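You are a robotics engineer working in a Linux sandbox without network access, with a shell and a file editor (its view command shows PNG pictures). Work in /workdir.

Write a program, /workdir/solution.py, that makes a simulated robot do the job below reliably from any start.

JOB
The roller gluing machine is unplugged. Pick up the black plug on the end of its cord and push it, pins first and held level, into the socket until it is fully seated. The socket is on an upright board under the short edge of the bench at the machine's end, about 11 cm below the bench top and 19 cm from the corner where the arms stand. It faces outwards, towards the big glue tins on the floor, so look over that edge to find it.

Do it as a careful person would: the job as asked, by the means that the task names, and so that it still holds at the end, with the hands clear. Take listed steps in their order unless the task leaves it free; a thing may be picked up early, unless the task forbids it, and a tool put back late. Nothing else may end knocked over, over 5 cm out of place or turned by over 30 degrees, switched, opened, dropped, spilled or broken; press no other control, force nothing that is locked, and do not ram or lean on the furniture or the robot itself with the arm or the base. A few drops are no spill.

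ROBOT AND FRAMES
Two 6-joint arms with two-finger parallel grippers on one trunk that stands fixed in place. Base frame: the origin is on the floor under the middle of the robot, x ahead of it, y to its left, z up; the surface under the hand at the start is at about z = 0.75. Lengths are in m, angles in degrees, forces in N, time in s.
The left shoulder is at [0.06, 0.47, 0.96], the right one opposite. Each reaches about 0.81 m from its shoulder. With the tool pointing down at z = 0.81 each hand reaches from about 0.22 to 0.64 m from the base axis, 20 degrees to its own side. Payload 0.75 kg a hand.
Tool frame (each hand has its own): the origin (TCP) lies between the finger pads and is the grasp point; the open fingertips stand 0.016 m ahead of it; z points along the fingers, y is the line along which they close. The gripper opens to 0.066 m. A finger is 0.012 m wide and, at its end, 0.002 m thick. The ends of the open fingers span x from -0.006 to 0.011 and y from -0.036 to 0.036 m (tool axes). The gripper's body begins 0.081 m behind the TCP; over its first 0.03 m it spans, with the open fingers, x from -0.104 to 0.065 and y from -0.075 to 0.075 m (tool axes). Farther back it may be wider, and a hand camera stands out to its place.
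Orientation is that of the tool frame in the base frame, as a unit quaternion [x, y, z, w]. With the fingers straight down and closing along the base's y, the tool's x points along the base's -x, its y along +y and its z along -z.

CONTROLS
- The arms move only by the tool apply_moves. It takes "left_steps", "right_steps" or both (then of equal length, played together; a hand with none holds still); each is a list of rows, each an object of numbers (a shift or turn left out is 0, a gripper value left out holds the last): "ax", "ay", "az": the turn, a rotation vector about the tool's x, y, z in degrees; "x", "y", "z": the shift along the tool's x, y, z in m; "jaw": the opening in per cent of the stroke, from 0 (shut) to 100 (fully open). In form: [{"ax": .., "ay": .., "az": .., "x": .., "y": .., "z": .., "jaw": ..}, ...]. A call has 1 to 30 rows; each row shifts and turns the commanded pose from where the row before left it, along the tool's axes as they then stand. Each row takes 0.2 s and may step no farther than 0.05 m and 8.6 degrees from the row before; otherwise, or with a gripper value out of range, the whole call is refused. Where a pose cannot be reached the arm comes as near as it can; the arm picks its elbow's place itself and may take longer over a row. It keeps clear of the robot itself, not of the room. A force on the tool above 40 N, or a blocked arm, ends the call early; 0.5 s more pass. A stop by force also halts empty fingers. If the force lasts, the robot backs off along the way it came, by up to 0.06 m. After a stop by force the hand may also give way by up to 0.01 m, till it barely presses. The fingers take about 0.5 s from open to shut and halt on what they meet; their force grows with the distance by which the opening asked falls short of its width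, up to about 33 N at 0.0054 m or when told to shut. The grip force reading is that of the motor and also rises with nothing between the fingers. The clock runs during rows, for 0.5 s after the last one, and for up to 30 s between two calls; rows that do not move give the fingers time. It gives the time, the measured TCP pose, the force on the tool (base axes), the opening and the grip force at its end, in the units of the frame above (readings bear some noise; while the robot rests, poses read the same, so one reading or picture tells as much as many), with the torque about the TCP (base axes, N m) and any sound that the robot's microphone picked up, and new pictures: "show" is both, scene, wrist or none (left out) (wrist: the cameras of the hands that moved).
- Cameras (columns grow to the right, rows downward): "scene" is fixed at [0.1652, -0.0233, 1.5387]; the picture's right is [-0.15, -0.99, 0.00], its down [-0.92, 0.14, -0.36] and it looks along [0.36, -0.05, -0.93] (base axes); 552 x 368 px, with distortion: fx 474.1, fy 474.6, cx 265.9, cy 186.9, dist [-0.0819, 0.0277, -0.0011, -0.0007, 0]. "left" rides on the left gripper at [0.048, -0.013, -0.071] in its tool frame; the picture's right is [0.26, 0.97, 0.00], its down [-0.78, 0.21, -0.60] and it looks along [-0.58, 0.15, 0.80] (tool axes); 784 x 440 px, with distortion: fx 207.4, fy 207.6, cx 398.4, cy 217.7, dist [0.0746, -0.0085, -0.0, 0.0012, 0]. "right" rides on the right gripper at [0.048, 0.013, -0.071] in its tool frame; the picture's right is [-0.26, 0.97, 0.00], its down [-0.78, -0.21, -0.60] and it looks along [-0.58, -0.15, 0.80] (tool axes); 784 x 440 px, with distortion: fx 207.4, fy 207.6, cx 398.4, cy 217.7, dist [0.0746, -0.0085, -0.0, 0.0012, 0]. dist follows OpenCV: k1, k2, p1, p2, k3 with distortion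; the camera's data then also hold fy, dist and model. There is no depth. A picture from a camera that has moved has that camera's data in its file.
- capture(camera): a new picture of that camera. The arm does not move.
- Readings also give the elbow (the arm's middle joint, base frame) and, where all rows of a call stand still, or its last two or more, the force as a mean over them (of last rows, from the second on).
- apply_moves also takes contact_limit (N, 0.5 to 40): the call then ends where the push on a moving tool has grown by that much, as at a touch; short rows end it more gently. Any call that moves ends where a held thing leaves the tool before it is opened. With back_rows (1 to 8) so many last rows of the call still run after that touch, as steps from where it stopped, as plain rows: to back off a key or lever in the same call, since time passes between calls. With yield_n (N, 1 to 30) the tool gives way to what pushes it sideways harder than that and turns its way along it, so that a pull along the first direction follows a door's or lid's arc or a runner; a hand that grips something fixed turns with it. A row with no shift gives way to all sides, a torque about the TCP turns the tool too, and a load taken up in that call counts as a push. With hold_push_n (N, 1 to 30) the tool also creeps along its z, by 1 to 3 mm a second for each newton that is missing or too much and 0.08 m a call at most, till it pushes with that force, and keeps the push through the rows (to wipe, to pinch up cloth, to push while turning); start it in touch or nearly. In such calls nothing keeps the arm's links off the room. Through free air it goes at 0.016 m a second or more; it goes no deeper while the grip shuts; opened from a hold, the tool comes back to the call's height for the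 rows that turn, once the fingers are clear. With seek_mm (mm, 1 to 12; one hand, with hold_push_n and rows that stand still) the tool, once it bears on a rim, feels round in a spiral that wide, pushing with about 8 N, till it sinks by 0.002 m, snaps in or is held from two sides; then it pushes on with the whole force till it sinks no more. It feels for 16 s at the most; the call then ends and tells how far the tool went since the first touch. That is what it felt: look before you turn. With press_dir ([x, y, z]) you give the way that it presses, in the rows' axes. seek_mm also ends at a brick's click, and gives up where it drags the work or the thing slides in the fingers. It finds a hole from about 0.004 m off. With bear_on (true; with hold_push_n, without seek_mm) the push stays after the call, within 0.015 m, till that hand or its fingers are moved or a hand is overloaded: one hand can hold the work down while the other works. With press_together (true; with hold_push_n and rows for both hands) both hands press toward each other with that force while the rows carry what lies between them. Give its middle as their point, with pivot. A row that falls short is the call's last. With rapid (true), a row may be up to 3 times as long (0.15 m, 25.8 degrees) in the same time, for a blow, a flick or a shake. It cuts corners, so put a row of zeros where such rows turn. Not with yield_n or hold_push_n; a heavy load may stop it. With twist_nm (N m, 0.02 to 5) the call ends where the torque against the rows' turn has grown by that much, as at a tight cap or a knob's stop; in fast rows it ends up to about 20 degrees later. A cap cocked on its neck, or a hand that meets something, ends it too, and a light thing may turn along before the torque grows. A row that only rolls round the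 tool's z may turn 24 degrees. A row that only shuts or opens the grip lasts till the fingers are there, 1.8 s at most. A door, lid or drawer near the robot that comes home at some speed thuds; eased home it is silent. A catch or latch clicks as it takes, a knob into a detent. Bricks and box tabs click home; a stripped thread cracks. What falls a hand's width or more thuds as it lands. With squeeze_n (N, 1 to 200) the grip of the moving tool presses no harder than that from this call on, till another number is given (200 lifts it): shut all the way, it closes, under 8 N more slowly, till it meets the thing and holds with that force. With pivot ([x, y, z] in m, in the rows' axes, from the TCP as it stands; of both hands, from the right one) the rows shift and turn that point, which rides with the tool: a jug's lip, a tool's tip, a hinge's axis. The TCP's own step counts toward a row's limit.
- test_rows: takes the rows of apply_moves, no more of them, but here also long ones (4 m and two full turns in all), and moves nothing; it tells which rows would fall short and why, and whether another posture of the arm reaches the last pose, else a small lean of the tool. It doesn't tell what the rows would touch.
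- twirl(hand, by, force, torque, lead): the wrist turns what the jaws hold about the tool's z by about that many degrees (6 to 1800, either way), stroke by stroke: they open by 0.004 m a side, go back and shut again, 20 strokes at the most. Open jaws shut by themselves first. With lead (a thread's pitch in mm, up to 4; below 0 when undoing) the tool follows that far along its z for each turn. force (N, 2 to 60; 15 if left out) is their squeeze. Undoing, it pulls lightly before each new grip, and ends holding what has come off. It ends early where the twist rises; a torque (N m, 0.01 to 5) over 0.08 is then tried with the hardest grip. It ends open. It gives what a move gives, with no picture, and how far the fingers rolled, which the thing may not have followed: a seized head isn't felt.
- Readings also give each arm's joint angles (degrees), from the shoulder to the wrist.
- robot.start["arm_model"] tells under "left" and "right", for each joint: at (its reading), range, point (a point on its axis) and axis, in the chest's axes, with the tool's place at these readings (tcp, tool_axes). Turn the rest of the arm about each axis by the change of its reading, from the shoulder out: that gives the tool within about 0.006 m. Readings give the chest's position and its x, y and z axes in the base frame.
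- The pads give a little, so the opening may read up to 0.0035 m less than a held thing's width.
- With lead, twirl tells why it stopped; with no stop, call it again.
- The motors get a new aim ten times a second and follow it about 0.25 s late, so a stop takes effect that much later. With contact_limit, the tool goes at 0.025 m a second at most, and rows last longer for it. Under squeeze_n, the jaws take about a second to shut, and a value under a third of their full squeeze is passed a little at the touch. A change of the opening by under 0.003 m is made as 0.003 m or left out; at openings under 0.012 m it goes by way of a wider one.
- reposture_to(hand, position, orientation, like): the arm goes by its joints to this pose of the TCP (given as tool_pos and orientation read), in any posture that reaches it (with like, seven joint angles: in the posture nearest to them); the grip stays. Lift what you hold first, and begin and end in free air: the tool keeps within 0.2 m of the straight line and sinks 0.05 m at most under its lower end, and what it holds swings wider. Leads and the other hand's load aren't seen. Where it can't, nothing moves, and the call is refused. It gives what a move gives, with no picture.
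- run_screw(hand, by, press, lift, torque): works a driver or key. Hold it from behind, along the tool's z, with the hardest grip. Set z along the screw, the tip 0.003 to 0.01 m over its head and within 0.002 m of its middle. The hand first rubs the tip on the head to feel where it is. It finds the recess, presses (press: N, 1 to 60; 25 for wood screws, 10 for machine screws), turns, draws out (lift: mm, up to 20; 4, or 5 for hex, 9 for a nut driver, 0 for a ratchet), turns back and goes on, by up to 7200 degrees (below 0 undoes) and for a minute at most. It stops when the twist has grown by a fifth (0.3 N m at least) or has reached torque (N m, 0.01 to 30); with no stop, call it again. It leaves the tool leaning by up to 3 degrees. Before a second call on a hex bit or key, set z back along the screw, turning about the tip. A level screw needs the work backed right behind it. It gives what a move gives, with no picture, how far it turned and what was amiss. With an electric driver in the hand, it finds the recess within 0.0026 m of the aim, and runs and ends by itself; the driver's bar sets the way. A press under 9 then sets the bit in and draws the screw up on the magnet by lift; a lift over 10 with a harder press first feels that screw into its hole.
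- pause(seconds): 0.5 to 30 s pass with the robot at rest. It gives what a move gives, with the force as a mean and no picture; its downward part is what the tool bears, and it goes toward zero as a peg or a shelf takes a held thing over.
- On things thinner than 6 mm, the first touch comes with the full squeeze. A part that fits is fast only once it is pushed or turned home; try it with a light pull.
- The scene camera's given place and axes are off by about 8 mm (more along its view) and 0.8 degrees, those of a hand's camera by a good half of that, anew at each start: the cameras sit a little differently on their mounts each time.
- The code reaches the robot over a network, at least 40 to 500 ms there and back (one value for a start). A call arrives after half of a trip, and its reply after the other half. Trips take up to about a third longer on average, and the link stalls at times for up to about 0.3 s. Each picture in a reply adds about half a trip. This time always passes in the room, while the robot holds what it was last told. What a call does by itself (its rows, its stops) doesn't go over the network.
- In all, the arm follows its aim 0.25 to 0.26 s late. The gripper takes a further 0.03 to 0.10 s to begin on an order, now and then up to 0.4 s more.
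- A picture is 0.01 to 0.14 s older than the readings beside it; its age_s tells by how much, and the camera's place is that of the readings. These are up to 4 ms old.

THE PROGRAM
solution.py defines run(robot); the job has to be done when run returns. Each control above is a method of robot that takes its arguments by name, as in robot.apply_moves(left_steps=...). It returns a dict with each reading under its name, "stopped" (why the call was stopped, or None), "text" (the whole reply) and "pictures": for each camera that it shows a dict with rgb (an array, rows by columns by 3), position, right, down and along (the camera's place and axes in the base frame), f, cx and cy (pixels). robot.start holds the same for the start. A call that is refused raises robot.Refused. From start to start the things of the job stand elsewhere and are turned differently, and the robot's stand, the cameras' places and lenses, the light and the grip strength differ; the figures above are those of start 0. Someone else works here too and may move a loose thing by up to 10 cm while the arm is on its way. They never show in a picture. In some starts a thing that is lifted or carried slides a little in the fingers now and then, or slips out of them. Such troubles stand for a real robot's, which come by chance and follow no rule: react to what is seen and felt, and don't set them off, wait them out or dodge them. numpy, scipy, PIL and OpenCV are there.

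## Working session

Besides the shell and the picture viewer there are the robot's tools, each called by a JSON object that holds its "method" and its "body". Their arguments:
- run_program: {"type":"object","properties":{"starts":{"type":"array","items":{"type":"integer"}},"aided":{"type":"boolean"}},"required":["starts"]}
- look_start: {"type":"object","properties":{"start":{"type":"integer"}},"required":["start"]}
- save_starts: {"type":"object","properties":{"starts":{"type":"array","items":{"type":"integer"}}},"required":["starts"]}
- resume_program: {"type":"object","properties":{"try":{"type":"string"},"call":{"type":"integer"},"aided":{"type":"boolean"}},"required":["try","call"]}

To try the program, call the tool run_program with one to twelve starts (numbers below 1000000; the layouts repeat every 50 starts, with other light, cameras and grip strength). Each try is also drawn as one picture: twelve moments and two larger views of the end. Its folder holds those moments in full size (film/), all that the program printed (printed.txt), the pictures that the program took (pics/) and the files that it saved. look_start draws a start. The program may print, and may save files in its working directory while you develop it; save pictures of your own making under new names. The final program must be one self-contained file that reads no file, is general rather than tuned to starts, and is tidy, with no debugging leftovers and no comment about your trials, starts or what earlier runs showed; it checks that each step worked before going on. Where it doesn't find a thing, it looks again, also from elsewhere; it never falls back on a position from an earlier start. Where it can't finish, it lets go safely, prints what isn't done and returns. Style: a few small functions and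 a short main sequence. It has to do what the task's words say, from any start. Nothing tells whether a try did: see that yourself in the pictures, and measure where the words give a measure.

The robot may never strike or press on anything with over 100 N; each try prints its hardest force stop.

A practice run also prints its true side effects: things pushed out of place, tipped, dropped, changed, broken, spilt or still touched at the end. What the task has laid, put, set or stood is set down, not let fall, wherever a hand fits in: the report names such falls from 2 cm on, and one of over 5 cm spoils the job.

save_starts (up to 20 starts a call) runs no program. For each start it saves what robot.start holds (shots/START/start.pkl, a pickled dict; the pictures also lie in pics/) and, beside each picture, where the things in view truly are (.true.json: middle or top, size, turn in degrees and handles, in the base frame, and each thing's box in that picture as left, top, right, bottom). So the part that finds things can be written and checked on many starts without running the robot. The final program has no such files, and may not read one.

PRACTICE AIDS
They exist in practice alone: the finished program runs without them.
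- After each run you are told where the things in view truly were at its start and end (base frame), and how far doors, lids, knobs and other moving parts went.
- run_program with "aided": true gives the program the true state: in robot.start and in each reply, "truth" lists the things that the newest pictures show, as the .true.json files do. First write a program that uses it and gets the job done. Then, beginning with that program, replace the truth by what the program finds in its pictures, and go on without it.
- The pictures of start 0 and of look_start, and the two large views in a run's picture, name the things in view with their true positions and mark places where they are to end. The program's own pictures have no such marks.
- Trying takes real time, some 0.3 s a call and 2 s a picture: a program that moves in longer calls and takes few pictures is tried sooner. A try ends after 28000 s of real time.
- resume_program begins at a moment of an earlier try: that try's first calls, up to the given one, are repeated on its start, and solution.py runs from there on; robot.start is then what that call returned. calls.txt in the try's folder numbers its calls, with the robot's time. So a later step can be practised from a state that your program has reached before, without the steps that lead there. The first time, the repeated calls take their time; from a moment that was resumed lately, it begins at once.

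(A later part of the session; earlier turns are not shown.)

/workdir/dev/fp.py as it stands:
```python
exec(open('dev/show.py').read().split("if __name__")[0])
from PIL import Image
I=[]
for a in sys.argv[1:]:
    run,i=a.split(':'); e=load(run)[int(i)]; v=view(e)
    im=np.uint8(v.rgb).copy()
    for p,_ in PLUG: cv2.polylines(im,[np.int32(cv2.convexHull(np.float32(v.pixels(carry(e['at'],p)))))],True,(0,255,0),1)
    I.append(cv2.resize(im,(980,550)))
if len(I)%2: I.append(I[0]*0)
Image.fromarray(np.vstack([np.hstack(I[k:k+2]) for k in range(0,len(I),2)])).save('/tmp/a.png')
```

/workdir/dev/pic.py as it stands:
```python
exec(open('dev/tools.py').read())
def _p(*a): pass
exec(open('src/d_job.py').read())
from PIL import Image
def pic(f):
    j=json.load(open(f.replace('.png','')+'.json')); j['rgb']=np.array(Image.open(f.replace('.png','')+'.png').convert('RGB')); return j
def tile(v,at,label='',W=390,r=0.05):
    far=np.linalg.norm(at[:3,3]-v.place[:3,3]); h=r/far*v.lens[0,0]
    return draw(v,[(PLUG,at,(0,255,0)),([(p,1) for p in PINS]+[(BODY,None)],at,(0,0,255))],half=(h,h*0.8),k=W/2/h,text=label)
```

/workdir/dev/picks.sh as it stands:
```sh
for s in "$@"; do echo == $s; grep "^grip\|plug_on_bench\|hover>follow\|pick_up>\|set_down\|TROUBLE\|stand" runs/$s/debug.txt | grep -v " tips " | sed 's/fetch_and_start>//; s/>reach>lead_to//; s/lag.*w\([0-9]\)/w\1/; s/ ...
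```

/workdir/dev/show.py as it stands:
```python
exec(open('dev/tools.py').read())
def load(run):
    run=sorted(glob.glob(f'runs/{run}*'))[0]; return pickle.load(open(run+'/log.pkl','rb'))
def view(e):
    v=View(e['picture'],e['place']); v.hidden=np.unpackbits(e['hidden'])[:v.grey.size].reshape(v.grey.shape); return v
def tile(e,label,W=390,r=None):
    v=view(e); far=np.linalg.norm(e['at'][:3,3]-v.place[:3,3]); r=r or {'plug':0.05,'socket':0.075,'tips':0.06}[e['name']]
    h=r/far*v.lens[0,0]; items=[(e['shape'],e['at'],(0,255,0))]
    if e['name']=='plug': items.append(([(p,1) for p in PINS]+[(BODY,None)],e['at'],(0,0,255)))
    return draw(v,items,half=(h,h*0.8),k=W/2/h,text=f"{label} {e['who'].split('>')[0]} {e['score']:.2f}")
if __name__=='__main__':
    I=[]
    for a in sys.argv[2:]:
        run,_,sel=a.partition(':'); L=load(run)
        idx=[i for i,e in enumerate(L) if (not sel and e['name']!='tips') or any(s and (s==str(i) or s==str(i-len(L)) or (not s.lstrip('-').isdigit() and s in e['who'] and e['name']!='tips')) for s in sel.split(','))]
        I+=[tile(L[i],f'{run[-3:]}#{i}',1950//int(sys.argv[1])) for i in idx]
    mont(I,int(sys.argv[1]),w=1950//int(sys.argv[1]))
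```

View /tmp/a.png

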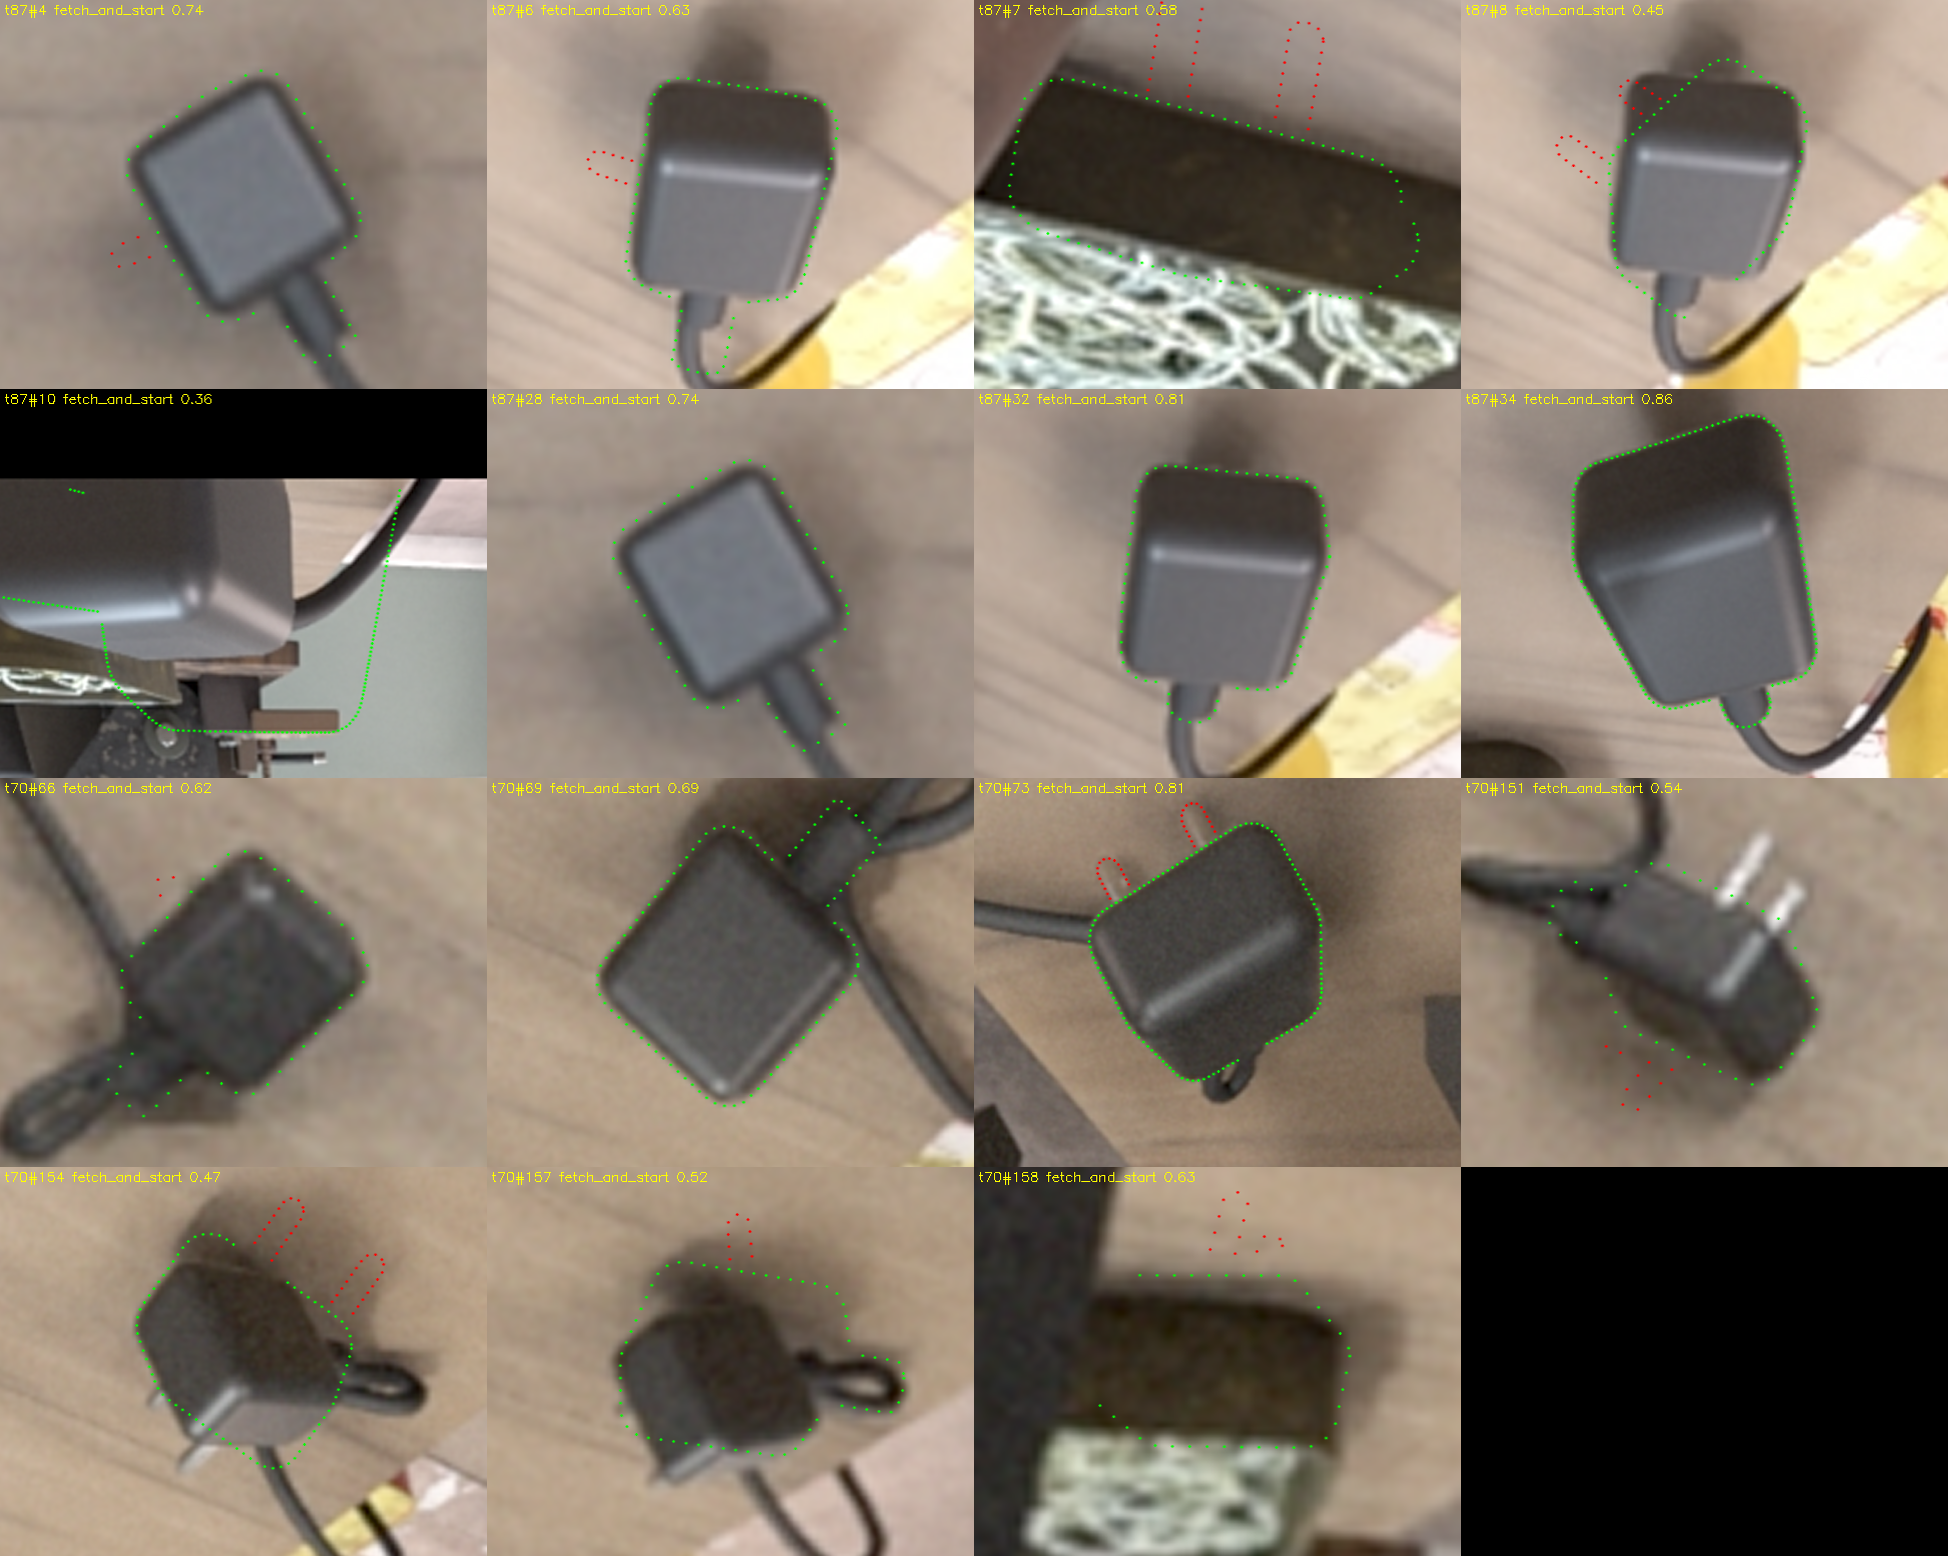

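```bash
cd /workdir && sed -n 120,215p runs/053_start129/debug.txt | sed 's/fetch_and_start>//; s/>reach>lead_to//; s/{.*//; s/ d \[.*s)//; s/  */ /g' | cut -c1-200; cat dev/cases.py dev/finder.py
```

```text
 track 0.73 [-0.1 0.2 0. -0. -0. -0. ]
 tips [-0.6 0.3 -8.2 -0.1 0.9 -0.1] 
 c60 start_pins>slide_in>urge>press left p[529.6 -4. 680.8] q[ 45.8 67.6 66.7 27.3 -4.3 -20.8] lag[ 3.1 1.5 0.2 1.3 0.4 -1.9] w9.7 F[-2.5 11.5 17.1] 
 force 18
 pads 0.8 [ 0.1 0.2 -0.1 -0.1 0.1 -2.1]
c61 t128 #38 start_pins>slide_in>urge>sight>plug_in_fingers plug 0.81 at [534.8 -12.6 641.5] [119.3 -86.9 115.2] 
 track 0.75 [-0.2 0. 0. 0. 0. 0. ]
 tips [-0.6 0.3 -9.9 0. -0.7 0. ] 
 c62 press_home>relax left p[529.9 -3.7 680.7] q[ 45.8 67.6 66.6 27.8 -4.1 -21. ] lag[-0. -0.9 0.2 -0.5 -0.5 0.1] w9.7 F[-6. 1.8 0.2] 
 c63 press_home>grip left p[530. -3.6 680.7] q[ 45.7 67.6 66.5 26.5 -4. -19.9] lag[ 0. -0.9 0.3 0.8 -0.6 -1. ] w29.7 F[-3.5 0.7 0.7] 
 c64 press_home>go left p[518.6 34.7 700.5] q[ 44.2 59.2 79.4 22.7 -5.9 -16.7] lag[-0.1 -2.1 0.7 3.1 -0.6 -3.2] w29.7 F[ 13.3 -7.2 -14.3] 
 c65 press_home>go left p[524.5 38.8 662.8] q[ 42.9 65.3 75.3 1.2 -7.7 -27.7] lag[-0.3 0.5 -0. 1.1 -0.5 -1.8] w65.5 F[-10.6 8.9 10.4] 
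c66 t136 #39 press_home>inspect socket 0.76 at [540.4 -32.1 643.2] [137.3 -87.7 133.7] 
 tips 0.79 [-0.9 0.1 -9.7 -1.6 0.3 1.2] 
 c67 press_home>go left p[527.1 27.1 652.1] q[ 43.3 68.4 70.7 -3.9 -6.4 -23. ] lag[-0. 0.6 0. 0.8 -0.4 -1.5] w65.5 F[-14.1 11.8 10.4] 
c68 t139 #40 press_home>inspect socket 0.82 at [540.1 -32.3 643. ] [130.5 -87.8 127. ] 
 tips 0.78 [-0.9 0.1 -9.6 -1.9 0.4 1.1] 
 spot [-4.1 -5.7]
 c69 press_home>push>grip left p[526.6 26.4 651.8] q[ 43.4 68.5 70.6 -5.2 -6.3 -22.1] lag[-0.1 0.5 0.1 2.1 -0.4 -2.5] w0.0 F[-9.9 11.1 9.7] 
 c70 press_home>push>go left p[524.7 13.7 657.5] q[ 44.3 68.6 68.5 -8.5 -4.1 -17.9] lag[ 0.1 0.6 -0.1 2.6 -0.4 -3.1] w0.0 F[-12.3 13.2 9.7] 
 finger 6 [-0.8 0.2 36.4 0.1 -1.1 -0.4]
 c71 press_home>push>press left p[524.4 10.4 659.2] q[ 44.4 68.7 68. -12.3 -4.1 -14.4] lag[ 0.7 0.2 -0.1 3.4 -0.7 -3.7] w0.0 F[-9.4 17.6 10.4] 
 finger 12 [-1.4 -1.5 33. -0.1 -0.6 -0.6]
 c72 press_home>push>press left p[526.2 8.2 660.4] q[ 44.4 69. 67.2 -17.5 -3.7 -9.2] lag[ 1.7 0. -0.5 4.9 -1.1 -5.2] w0.0 F[-11.2 28.1 12.6] 
 finger 17 [ 0.2 -2.7 30.6 -0.3 -0.4 -0.5]
 c73 press_home>push>press left p[527.7 6.4 660.7] q[ 44.3 69.3 66.4 -21.9 -3.5 -5. ] lag[ 2.5 -0.3 -0.7 4.2 -1.4 -4.3] w0.0 F[-7.2 30.8 14.1] 
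 finger 22 [ 1.6 -3.1 28.7 -0.5 -0.2 -0.6]
 !! 74 press_home>push>press>drive stopped in row 3 (left hand): the force on the tool passed its limit at 40 N (the readings are from after the stop); the commanded pose is now the measured one None 
 c74 press_home>push>press left p[529.5 6.2 661.3] q[ 44.3 69.4 65.8 -25.4 -2.8 -1.1] lag[0. 0. 0. 0. 0. 0.] w0.0 F[-9.6 37.6 14.4] 
 c75 press_home>push>relax left p[529.7 6.5 661.3] q[ 44.3 69.4 65.8 -23.5 -2.7 -3. ] lag[-0.1 -0.9 0.1 -1.9 -0.3 1.9] w0.0 F[ 4.9 -11.3 -11.8] 
 c76 press_home>push>go left p[525.4 30.3 675.5] q[ 42.6 64.2 74.2 -25.4 -5.3 -2.3] lag[-0.1 -1.8 0.1 1.4 0.4 -1.2] w0.0 F[ 7.4 -14.7 -15.3] 
 c77 press_home>push>grip left p[525.1 31.1 675.7] q[ 42.7 64. 74.4 -22.6 -5.3 -5.1] lag[-0.2 -1.6 -0.2 -1.4 0.4 1.7] w66.0 F[ 5. -8.1 -12.9] 
c78 t154 #41 press_home>inspect socket 0.78 at [539.7 -33.4 643.2] [120.1 -87.9 116.8] 
 tips 0.75 [ -0.7 -0.1 -14.6 -0.6 0.2 1.1] 
 c79 press_home>go left p[527.6 24.1 653.5] q[ 43. 68.5 69.7 -21.2 -5.3 -6.9] lag[ 0. 1. -0.7 -2.2 0.4 2.1] w66.0 F[-6.2 12.9 11.4] 
c80 t157 #42 press_home>inspect socket 0.83 at [539.9 -32.4 643.4] [116.1 -88. 112.9] 
 tips 0.72 [ -0.5 0.4 -15.2 -0.3 0.4 1.2] 
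 spot [-4.5 -6.2]
 c81 press_home>push>grip left p[527.8 22.9 653.7] q[ 43.1 68.6 69.4 -21.5 -5. -6.6] lag[-0.1 0.9 -0.4 -1.9 0.2 1.8] w0.0 F[-7. 13.4 11.7] 
 c82 press_home>push>go left p[524.9 6.9 660.9] q[ 44.5 68.9 67.2 -21.1 -3.6 -6.3] lag[-0. 1. -0.7 -0.2 0.4 0.3] w0.0 F[-7. 13.6 11.9] 
 c83 press_home>push>go left p[524.7 7.2 660. ] q[ 44.5 69. 67.2 -20.4 -3.6 -7. ] lag[-0. 1. -0.8 -1. 0.7 1. ] w0.0 F[-6. 13.7 11.6] 
 finger 6 [-0.9 -1.1 29.9 -0.5 -0.1 -0.7]
 c84 press_home>push>press left p[523.9 5.4 660.3] q[ 44.8 69. 66.6 -22.1 -2.3 -5.3] lag[ 0.7 0.7 -0.9 1.8 0.7 -1.6] w0.0 F[-6. 18.3 11.3] 
 finger 12 [-1.8 -1.1 28.3 0.1 -0.1 -0.5]
 c85 press_home>push>press left p[525.8 5. 662.1] q[ 44.8 69. 66. -16.4 -1.2 -10.8] lag[ 1.6 0.5 -1.1 -5.5 -0. 5.7] w0.0 F[-7.7 26.4 11.9] 
 finger 17 [ 0. -2.9 27.9 0.6 -0.5 -0.5]
 c86 press_home>push>press left p[525.9 4.7 662.4] q[ 44.8 68.9 65.8 -21.1 -1. -6.2] lag[ 2.4 0.3 -1.4 4.7 -0.1 -4.5] w0.0 F[-9.1 32. 13.3] 
 finger 22 [ 0.1 -3.2 27.6 0.6 -0.5 -0.4]
 !! 87 press_home>push>press>drive stopped in row 3 (left hand): the force on the tool passed its limit at 40 N (the readings are from after the stop); the commanded pose is now the measured one None 
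 c87 press_home>push>press left p[527.8 6.4 662.4] q[ 44.7 69. 65.6 -21.2 -0.3 -6.1] lag[0. 0. 0. 0. 0. 0.] w9.9 F[-8.2 33.8 12.5] 
 c88 press_home>push>relax left p[527.1 5.2 662.8] q[ 44.8 69. 65.7 -17.7 -1. -9.7] lag[-0.2 -0.9 -0. -3.6 0.4 3.6] w0.0 F[ 6.3 -12.7 -10.4] 
 c89 press_home>push>go left p[521.9 27.5 676.1] q[ 43.6 63.9 73.7 -13.3 -2.8 -15.1] lag[-0.4 -1.7 0.2 -4.8 0.3 5. ] w0.0 F[ 9.4 -15.8 -15.6] 
 c90 press_home>push>grip left p[521.6 28.7 676.4] q[ 43.4 63.7 74. -19.3 -3. -8.9] lag[-0.2 -1.5 -0.1 1.2 0.5 -1.3] w66.0 F[ 6.5 -9.5 -13.2] 
c91 t174 #43 press_home>inspect socket 0.79 at [539.1 -34. 643. ] [104.9 -87.9 101.8] 
 tips 0.79 [ -0.7 -0.2 -14.6 -0.8 0.1 1.1] 
 c92 press_home>go left p[528.7 21.7 652.6] q[ 43.4 69. 68.6 -14.1 -4.4 -14.1] lag[-0.4 0.9 -0.5 -6. 0.2 5.8] w66.0 F[-7.2 10.7 12. ] 
c93 t177 #44 press_home>inspect socket 0.83 at [539.7 -33. 643.3] [104.9 -88.1 101.7] 
 tips 0.73 [ -0.6 0.2 -15.5 -0.8 0.4 1.2] 
 spot [-4.9 -6.7]
 c94 press_home>push>grip left p[529.2 20.8 653.6] q[ 43.3 69. 68.4 -19.7 -4.3 -8.5] lag[-0.3 0.9 -0.3 -0.5 0.1 0.3] w0.0 F[-7.9 11.9 10.8] 
 c95 press_home>push>go left p[524.4 6.6 659.8] q[ 44.6 69. 66.7 -21.7 -2.5 -5.7] lag[ 0. 1. -0.7 2.2 0.9 -2.2] w0.0 F[-5.2 14.1 10.6] 
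 finger 6 [-0.7 -0.1 30. -0.3 -0.3 -0.6]
 c96 press_home>push>press left p[525.5 4.4 661.8] q[ 44.8 69. 66. -19.2 -1.7 -8.1] lag[ 0.7 0.7 -0.5 -2.5 0.1 2.4] w0.0 F[-4.7 16.5 10.6] 
 finger 12 [ 0.2 -2.1 27.8 -0.1 -0.4 -0.6]
 c97 press_home>push>press left p[526.3 4. 662.8] q[ 44.9 69. 65.5 -10.6 -0.6 -16.7] lag[ 1.6 0.5 -0.9 -8.5 -0.3 8.7] w0.0 F[-6.9 26.9 12.3] 
 finger 17 [ 1. -3. 27.4 0.5 -0.6 -0.6]
 c98 press_home>push>press left p[526.4 3.9 662.7] q[ 44.9 69. 65.3 -18.4 -0.2 -8.8] lag[ 2.3 0.2 -1.1 7.8 -0.5 -7.8] w0.0 F[-7.9 32. 13.1] 
 finger 22 [ 1.1 -2.9 27.4 0.6 -0.7 -0.4]
 !! 99 press_home>push>press>drive stopped in row 3 (left hand): the force on the tool passed its limit at 40 N (the readings are from after the stop); the commanded pose is now the measured one None 
 c99 press_home>push>press left p[527.1 4.4 662.6] q[ 44.9 69.1 65.2 -23.6 -0.1 -3.8] lag[0. 0. 0. 0. 0. 0.] w0.0 F[-8.4 33.3 12.4] 
 c100 press_home>push>relax left p[527.1 4.4 662.6] q[ 44.8 69.1 65.3 -21.6 -0.4 -6. ] lag[-0.1 -0.9 0.1 -2. 0. 2.2] w0.0 F[ 5.9 -12.1 -10.3] 
 c101 press_home>push>go left p[523.9 29.9 674. ] q[ 43.3 64.2 73.1 -13.6 -1.8 -15.1] lag[-0.3 -1.7 0.3 -8.5 0.1 8.6] w0.0 F[ 8.8 -15.6 -15.4] 
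 c102 press_home>push>grip left p[523.7 30. 674.5] q[ 43.3 64.1 73.3 -20.8 -1.9 -7.9] lag[-0.3 -1.6 0.2 -1.3 0.2 1.4] w66.0 F[ 5.5 -9.6 -13.6] 
c103 t192 #45 press_home>inspect socket 0.78 at [539.2 -34.5 642.9] [ 92.7 -88.1 89.6] 
 tips 0.77 [ -0.6 0.1 -15.2 -0.9 0.2 1.3] 
 c104 press_home>go left p[528.6 21.4 653. ] q[ 43.4 68.9 68.2 -19.7 -3.1 -8.8] lag[ 0. 1. -0.5 -1.4 -0.1 1.5] w66.0 F[-6.1 12.9 12.3] 
c105 t196 #46 press_home>inspect socket 0.83 at [539.4 -33.1 643.4] [ 89.8 -88.1 86.5] 
 tips 0.72 [ -0.8 0. -15.7 -1.4 0.8 1. ] 
 spot [-4.8 -6.6]
 c106 press_home>push>grip left p[529.3 20.7 653.7] q[ 43.4 69. 68.1 -18.6 -3.2 -9.8] lag[ 0. 1. -0.4 -2.6 0.1 2.4] w0.0 F[-5. 9.9 10.3] 
 c107 press_home>push>go left p[525.3 7.3 659.6] q[ 44.7 69. 66.3 -22.9 -1.4 -5. ] lag[ 0.1 0.9 -0.5 4.6 0.7 -4.2] w0.0 F[-5.9 14.2 11.4] 
 finger 6 [ 0.6 0.5 30.9 0. -0.1 -0.7]
 c108 press_home>push>press left p[523.4 3.7 660.4] q[ 45.1 69.1 65.8 -21.3 -0.9 -6.3] lag[ 0.5 0.5 -0.3 -1.4 -0.3 1.5] w0.0 F[-4.7 15.9 10.1] 
 finger 12 [-1.5 -0.2 27.5 0.1 0. -0.6]
 c109 press_home>push>press left p[524.8 3.4 660.9] q[ 45.1 69.2 65.3 -32.5 -0.3 5. ] lag[ 1.6 0.4 -0.9 11.3 -0.3 -11.2] w0.0 F[-5.7 26.5 13.4] 
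 finger 17 [-0.1 -0.8 27.1 0.3 -0.2 -0.5]
 c110 press_home>push>press left p[525.2 3.3 660.9] q[ 45.1 69.3 65.2 -32.4 -0.2 5.1] lag[ 2.3 0.3 -1.3 0. -0.8 0. ] w0.0 F[-5.3 30.6 14.5] 
 finger 22 [ 0.3 -0.8 27. 0.2 -0.4 -0.4]
 !! 111 press_home>push>press>drive None snap []
 c111 press_home>push>press left p[526.1 2.1 661.4] q[ 45.1 69.4 64.8 -22.8 -0.2 -4.7] lag[ 3. -0. -1.3 -9.6 -1. 9.8] w0.0 F[-4.1 34. 14.4] 
 c112 press_home>push>relax left p[527.8 3.3 661.8] q[ 44.8 69.4 65. -30.5 -0.9 2.7] lag[ 0.2 -0.9 -0. 7.8 0.4 -7.4] w0.0 F[ 1.7 -4.6 -7. ] 
 c113 press_home>push>go left p[524.8 29.4 672.4] q[ 43.1 64.6 72.8 -27.5 -2.4 -1.2] lag[-0.2 -1.8 0.3 -3.5 0.1 3.4] w0.0 F[ 5.7 -13.5 -16.1] 
 c114 press_home>push>grip left p[524.7 29.2 673.6] q[ 43.1 64.4 73. -28.7 -2.6 -0.4] lag[-0.2 -1.6 0.2 -2.3 0.2 2.6] w66.0 F[ 4.8 -10.1 -15.5] 
c115 t211 #47 press_home>inspect socket 0.78 at [539.3 -34.3 643.1] [ 90.9 -88.1 87.6] 
 tips 0.78 [ -0.4 -0.4 -16.1 -1.2 0.6 1.2] 
 c116 go left p[497.4 88.6 756.7] q[ 40.6 44.2 95.7 -27.4 -3. -3.6] lag[-0.2 -1.6 0.5 -2.2 0.2 2.6] w66.0 F[ 8.4 -10.6 -12.4] 
"""Collects (scene, surveys, hovers, truth) from debug logs into dev/cases/*.pkl"""
import sys,os
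exec(open('dev/show.py').read().split("if __name__")[0])
os.makedirs('dev/cases',exist_ok=True)
for d in [d for n in sys.argv[1:] for d in sorted(glob.glob(f'runs/{n}_*'))]:
    try: L=pickle.load(open(d+'/log.pkl','rb'))
    except Exception: continue
    cases=[];sock=None;last=None
    for i,e in enumerate(L):
        if e['name']=='socket' and 'find_socket' in e['who'] and e['score']>0.6: sock=e['at']
        if e['name']!='plug' or not ('find_plug' in e['who'] or 'pick_up' in e['who']): continue
        new=e['picture'] is not last; last=e['picture']
        k={q:e[q] for q in ('picture','place','hidden','at','score')}; k['truth']=e['truth'].get('roller gluing machine plug')
        kind='scene' if e['picture']['rgb'].shape[1]==552 else 'surveys' if 'find_plug' in e['who'] else 'hovers'
        if kind=='scene' and (not cases or cases[-1]['scene'][0]['picture'] is not e['picture']): cases.append(dict(name=f'{d[5:]}_{i}',socket=sock,scene=[k],surveys=[],hovers=[]))
        elif kind!='scene' and cases:
            c=cases[-1][kind]
            if not c or c[-1]['picture'] is not e['picture']: c.append(k)
            elif k['score']>c[-1]['score']: c[-1]=k
    for c in cases: pickle.dump(c,open(f"dev/cases/{c['name']}.pkl",'wb'))
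"""Replays the finder on dev/cases; prints the cases where a step is off."""
exec(open('dev/pic.py').read())
import os,time
from multiprocessing import Pool
def view(e):
    v=View(e['picture'],e['place']); v.hidden=np.unpackbits(e['hidden'])[:v.grey.size].reshape(v.grey.shape); return v
def err(c,p):
    if p is None: return 999
    t=c['scene'][0]['truth']
    if t:
        if np.linalg.norm(p[:2,3]-t['centre'][:2])>0.05: return 888
        tilt=np.degrees(np.arccos(p[2,2]))
        return round(max(min(abs((h-t['yaw']+180)%360-180) for h in (heading(p,0),ypr(p)[0])),abs(tilt-t['tilt'])))
    if not c['hovers'] or c['hovers'][-1]['score']<0.7: return -1
    r=c['hovers'][-1]['at']
    return 888 if np.linalg.norm((p-r)[:2,3])>0.05 else round(np.linalg.norm(between(r,p)[3:]))
def job(f):
    c=pickle.load(open(f,'rb')); corner=c['socket'][:2,3]-(0.19,0); t0=time.process_time()
    s=view(c['scene'][0]); seen=plug_on_bench(s,corner,dark_spots(s,corner),0.008)
    h=view(c['surveys'][0]); p=plug_on_bench(h,corner,dark_spots(h,corner),0.025,seen); P=[seen,p]
    if c['hovers'] and p is not None: P.append(plug_on_bench(view(c['hovers'][0]),corner,[p[:3,3]],0.012,p))
    t=c['scene'][0]['truth']
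    return c['name'],[err(c,q) for q in P],[None if q is None else ypr(q).round() for q in P],t and (t['yaw'],t['tilt']),round(time.process_time()-t0)
if __name__=='__main__':
    cv2.setNumThreads(1); E=[]
    with Pool(2) as P:
        for r in P.imap(job,[f for a in sys.argv[1:] for f in sorted(glob.glob(f'dev/cases/{a}*'))]):
            E.append(r)
            if max(r[1])>18 or os.environ.get('ALL'): print(*r,flush=True)
    for k in range(3):
        e=np.array([r[1][k] for r in E if len(r[1])>k and r[1][k]>=0]); print(k,len(e),'median',np.median(e),'>18:',(e>18).sum())
    print('time',np.mean([r[-1] for r in E]))
```

```bash
cd /workdir && for r in runs/*_start20 runs/*_start220 runs/*_start70 runs/*_start120 runs/*_start170; do echo $r; grep "^grip\|   held\|TROUBLE" $r/debug.txt | cut -c1-150 | head -14; done 2>/dev/null; python dev/fp.py 053_start70:4 053_start70:41 053_start70:53 053_start70:60 053_start70:61 053_start70:66 053_start70:1 053_start70:63
```

```text
runs/029_start20
grip [ 1.7 14.6  6.3] [-0.1 -0.5 -0.9] [52.6 33.9 96.2  7.8 48.2 45.4] [ 39.5  28.6 102.1  41.2  43.8  85.4] True
   held [-1.4 -0.6 -4.   2.1 -4.4  2.1]
runs/046_start20
grip lean 20 side -0 flip 1 [  58.3   32.4  100.    -6.8   43.1 -120.1] [ 44.8  30.   95.7  24.   46.7 -75.7] True
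TROUBLE the plug left the right hand
grip lean 20 side -0 flip 1 [  58.6   33.8   97.4   -7.7   49.5 -108.6] [ 44.8  30.   95.7  24.   46.7 -75.7] True
TROUBLE test: right lets go
grip lean 20 side -0 flip 1 [  56.8   33.1   98.8   -5.6   48.3 -110.2] [ 44.8  30.   95.7  24.   46.7 -75.7] True
TROUBLE test: right lets go
grip lean 20 side -0 flip 1 [  56.8   33.6   97.9   -5.9   49.3 -110.2] [ 44.8  30.   95.7  24.   46.7 -75.7] True
TROUBLE test: right lets go
grip lean 30 side -25 flip 1 [50.3 44.4 78.4  1.8 62.1 58.8] [ 38.2  37.3  87.1  38.4  63.7 -82.3] True
TROUBLE the plug left the right hand
grip lean -30 side -0 flip 1 [  48.9   55.8   57.4    3.3   82.7 -162.2] [ 60.3  24.4 117.6 -90.   19.5 -67. ] False
TROUBLE the plug had to be stood up first
grip lean 20 side -0 flip 1 [  59.4   32.2  102.6  -21.4   35.4 -119.1] [ 44.8  30.   95.7  24.   46.7 -75.7] True
TROUBLE test: right lets go
runs/052_start20
grip lean 20 side -0 flip 1 [  54.7   36.6   91.7    3.8   55.4 -132.7] [ 44.7  29.9  95.9  24.   46.7 -75.8] True
TROUBLE test: right lets go
grip lean 20 side -0 flip 1 [  56.8   33.2   98.6   -6.3   48.4 -109.5] [ 44.7  29.9  95.9  24.   46.7 -75.8] True
TROUBLE the plug left the right hand
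grip lean 20 side -0 flip 1 [  58.1   31.5  101.8   -7.8   45.8 -104.1] [ 44.7  29.9  95.9  24.   46.7 -75.8] True
   held [ 3.5  1.4 -1.  -2.1  6.5  1.8]
TROUBLE test: left lets go
grip lean 20 side -0 flip 1 [  49.3   44.6   76.2   -9.6   52.8 -139.6] [ 44.7  29.9  95.9  24.   46.7 -75.8] True
grip lean 20 side -25 flip 1 [  49.8   47.1   70.4   -9.5   59.2 -141.7] [ 41.5  38.7  81.3  27.3  68.1 -72.8] True
TROUBLE the plug left the right hand
grip lean 20 side -25 flip 1 [  47.8   41.7   82.4   -1.6   47.5 -133.1] [ 41.5  38.7  81.3  27.3  68.1 -72.8] True
   held [-2.9  2.1  1.1  0.2  1.3  3.2]
TROUBLE test: left lets go
grip lean 20 side -0 flip 1 [  51.8   37.1   91.9   -4.9   38.9 -128.9] [ 44.7  29.9  95.9  24.   46.7 -75.8] True
runs/041_start220
grip [ 3.3 12.9  7.2] [-0.2 -0.7 -0.7] [  45.5   37.7   92.3   26.9   57.5 -152.1] [  34.8   30.8  106.    65.    47.2 -118.6] True
   held [ 0.3 -0.3 -1.5  3.5 -7.3  2. ]
   held [-2.1  0.8  1.4  4.8 -6.7  3.4]
TROUBLE the pins did not go into the holes
grip [ 1.7 13.1  7.4] [-0.1 -0.7 -0.7] [  41.4   39.7   87.8   26.4   51.5 -121.8] [  34.8   30.8  106.    65.    47.2 -118.6] True
   held [ 4.   0.7 -2.5 -2.4 -1.   1.2]
   held [-5.   1.1  3.7  3.6 27.   6.2]
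TROUBLE the plug sits askew in the left hand
grip [-1.7 13.1  7.4] [ 0.1 -0.7 -0.7] [  40.    30.8  111.7   60.9   28.9 -157.3] [  34.8   30.8  106.    65.    47.2 -118.6] True
grip [ 0.  17.4  3.2] [ 0.  -0.7 -0.7] [ 50.8  26.2 122.6 166.6   9.6 -77. ] [ 34.3  31.2 106.4  65.5  47.2  60.1] True
   held [-0.4  0.5 -0.2 -0.7 -2.3 -0.7]
   held [-11.6   2.3   5.7   0.5  20.   15.3]
TROUBLE the plug sits askew in the left hand
grip [-3.3 12.2  7.7] [ 0.2 -0.3 -0.9] [ 59.8  30.5 110.5 -52.5  28.6 154.4] [ 43.9  29.2  97.   24.4  46.5 103. ] True
runs/042_start220
grip [ 0.  12.3  8. ] [ 0.  -0.3 -0.9] [51.9 40.3 84.6  8.9 63.8 39.6] [ 43.9  29.3  96.9  24.4  46.5 103.1] True
   held [-1.6  1.6 -0.6  3.9 -7.   2.9]
   held [-2.2  2.6  2.1  6.  -9.4  3.7]
runs/053_start70
grip lean 10 side -0 flip 1 [ 73.6  34.1 112.7 -71.7  42.2 130.5] [ 48.6  31.7  90.4  10.4  52.7 -62.4] True
TROUBLE the boot was not gripped
grip lean 20 side -0 flip 1 [  58.8   34.9   95.    -8.7   48.  -117.1] [ 44.8  29.8  96.   24.1  46.5 -75.7] True
   held [ 0.2  1.3 -1.4 -1.1  2.5  4.1]
   held [-3.   2.9  1.1  2.  24.2  3.9]
TROUBLE the plug sits askew in the left hand
grip lean 45 side -25 flip 1 [  38.1   45.    81.2   33.1   62.3 -152.3] [ 33.7  37.2  94.9  56.8  61.3 -99.4] True
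   held [-4.   0.7 -0.7 -1.3  4.6  2.3]
   held [-2.7  1.6  0.5 -2.  18.   1.3]
TROUBLE the plug was not carried
grip lean 30 side -0 flip -1 [ 43.3  49.8  66.5 -23.7  69.2 -74.7] [ 40.4  29.2 101.4  41.2  43.4  86.3] True
TROUBLE the plug is not where it was
grip lean 45 side -0 flip -1 [ 45.2  62.2  44.1 -26.4  95.3 -99.2] [ 35.   31.4 106.1  65.8  46.8  60.6] True
TROUBLE the plug is not where it was
runs/*_start120
runs/*_start170
```

View /tmp/a.png

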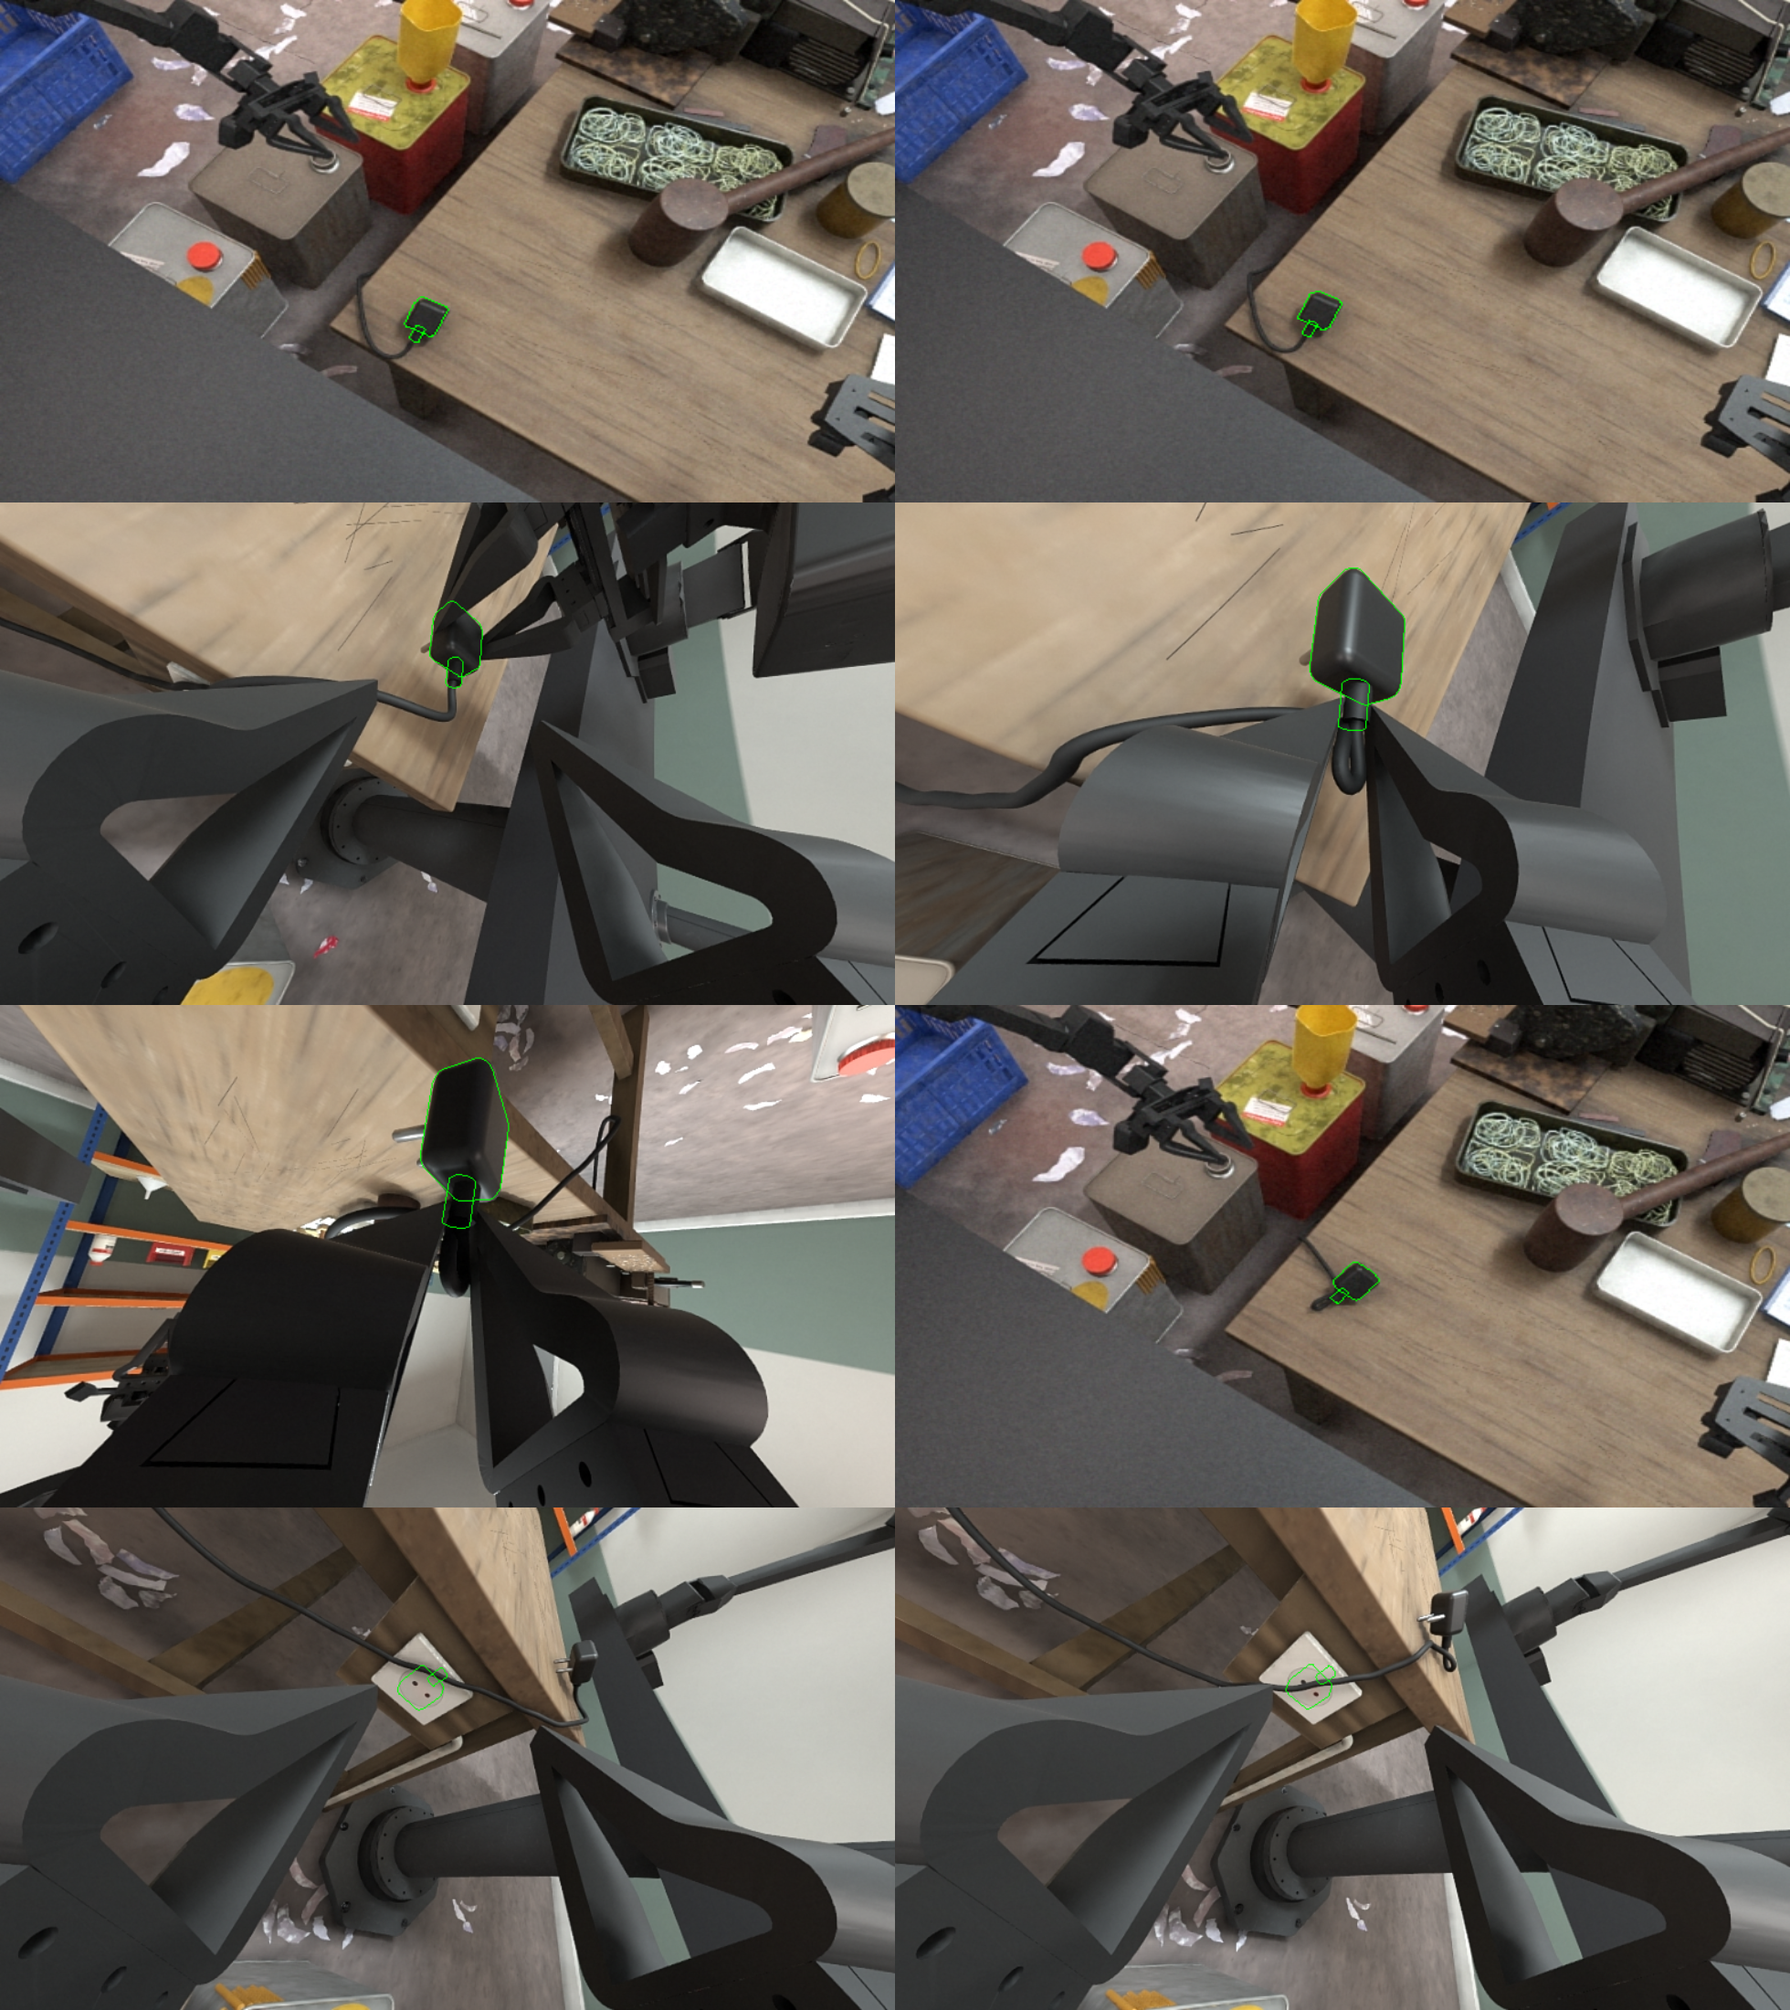

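```bash
cd /workdir && grep -n "take_boot\|hand_over\|check_hold" runs/041_start220/debug.txt | grep '#' | grep -v tips | cut -c1-110 | head -30; python dev/fp.py 053_start70:54 053_start70:55 053_start70:56 053_start70:59 053_start70:78 053_start70:82 053_start70:83 053_start70:99
```

```text
27:c18 t38 #13 fetch_and_start>hand_over>plug_on_offer plug 0.75 at [343.2 -84.6 787.4] [-158.4    1.    -1.2]
29:c20 t44 #14 fetch_and_start>hand_over>plug_on_offer plug 0.76 at [336.8 -86.5 787.5] [-157.2    3.8   -1.5]
31:c22 t47 #15 fetch_and_start>hand_over>plug_on_offer plug 0.75 at [334.2 -87.5 786.6] [-155.4    5.3   -0.8]
36:c27 t53 #16 fetch_and_start>hand_over>plug_on_offer plug 0.75 at [332.8 -88.5 786.7] [-156.1    5.    -0.3]
42:c32 t64 #17 fetch_and_start>hand_over>check_hold>follow plug 0.86 at [332.6 -87.8 784. ] [-153.7    8.4   -
45:c34 t71 #18 fetch_and_start>start_pins>check_hold>follow plug 0.83 at [415.5  88.5 776. ] [ 10.5 -85.6  12.
370:c174 t267 #100 fetch_and_start>hand_over>plug_on_offer plug 0.75 at [343.9 -89.9 795. ] [-158.6   -0.2    
372:c176 t272 #101 fetch_and_start>hand_over>plug_on_offer plug 0.74 at [339.2 -90.3 796.8] [-157.4    1.2    
374:c178 t274 #102 fetch_and_start>hand_over>plug_on_offer plug 0.73 at [335.8 -89.7 795.6] [-155.3    2.1    
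380:c184 t280 #103 fetch_and_start>hand_over>plug_on_offer plug 0.74 at [333.8 -92.7 792.9] [-155.8    2.6    
387:c190 t286 #104 fetch_and_start>hand_over>plug_on_offer plug 0.73 at [333.4 -92.7 792.7] [-156.9    1.7    
393:c195 t296 #105 fetch_and_start>hand_over>check_hold>follow plug 0.82 at [331.2 -93.6 791.2] [-155.1    0.2
396:c197 t304 #106 fetch_and_start>start_pins>check_hold>follow plug 0.38 at [408.2  79.9 759.5] [  5.1 -80.8 
397:c197 t304 #107 fetch_and_start>start_pins>check_hold>follow plug 0.70 at [401.4  89.1 772.7] [ 18.  -79.4 
443:c228 t378 #125 fetch_and_start>hand_over>plug_on_offer plug 0.64 at [341.2 -82.8 786. ] [-168.7   17.9    
444:c228 t378 #126 fetch_and_start>hand_over>plug_on_offer>follow plug 0.51 at [347.7 -75.2 793.8] [-169.9    
445:c228 t378 #127 fetch_and_start>hand_over>plug_on_offer>follow plug 0.65 at [341.6 -82.2 786.6] [-168.6   1
447:c230 t388 #128 fetch_and_start>hand_over>plug_on_offer plug 0.71 at [330.3 -84.2 784.9] [-166.7   20.4    
449:c232 t391 #129 fetch_and_start>hand_over>plug_on_offer plug 0.73 at [328.8 -85.4 786.1] [-165.1   24.3    
453:c236 t395 #130 fetch_and_start>hand_over>plug_on_offer plug 0.72 at [328.3 -86.1 787.2] [-165.4   23.6    
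459:c241 t404 #131 fetch_and_start>hand_over>check_hold>follow plug 0.80 at [328.9 -85.8 786.7] [-165.9   23.4
462:c243 t411 #132 fetch_and_start>start_pins>check_hold>follow plug 0.46 at [409.6  81.7 769. ] [ 87.3 -81.1 
463:c243 t411 #133 fetch_and_start>start_pins>check_hold>follow plug 0.73 at [404.3  89.9 774.5] [ 64.4 -73.4 
503:c271 t472 #148 fetch_and_start>hand_over>plug_on_offer plug 0.59 at [345.3 -83.5 799.7] [-164.5   -6.7    
504:c271 t472 #149 fetch_and_start>hand_over>plug_on_offer>follow plug 0.60 at [344.7 -84.6 798.6] [-162.7   -
505:c271 t472 #150 fetch_and_start>hand_over>plug_on_offer>follow plug 0.59 at [345.3 -84.  798.9] [-160.6   -
507:c273 t483 #151 fetch_and_start>hand_over>plug_on_offer plug 0.65 at [344.9 -84.7 803.8] [-162.5   -4.5    
508:c273 t483 #152 fetch_and_start>hand_over>plug_on_offer>follow plug 0.65 at [344.9 -84.6 804. ] [-162.6   -
510:c275 t485 #153 fetch_and_start>hand_over>plug_on_offer plug 0.68 at [345.7 -84.  806.9] [-160.2   -2.9   1
516:c281 t491 #154 fetch_and_start>hand_over>plug_on_offer plug 0.71 at [344.6 -83.8 808.1] [-160.7   -3.7   1
```

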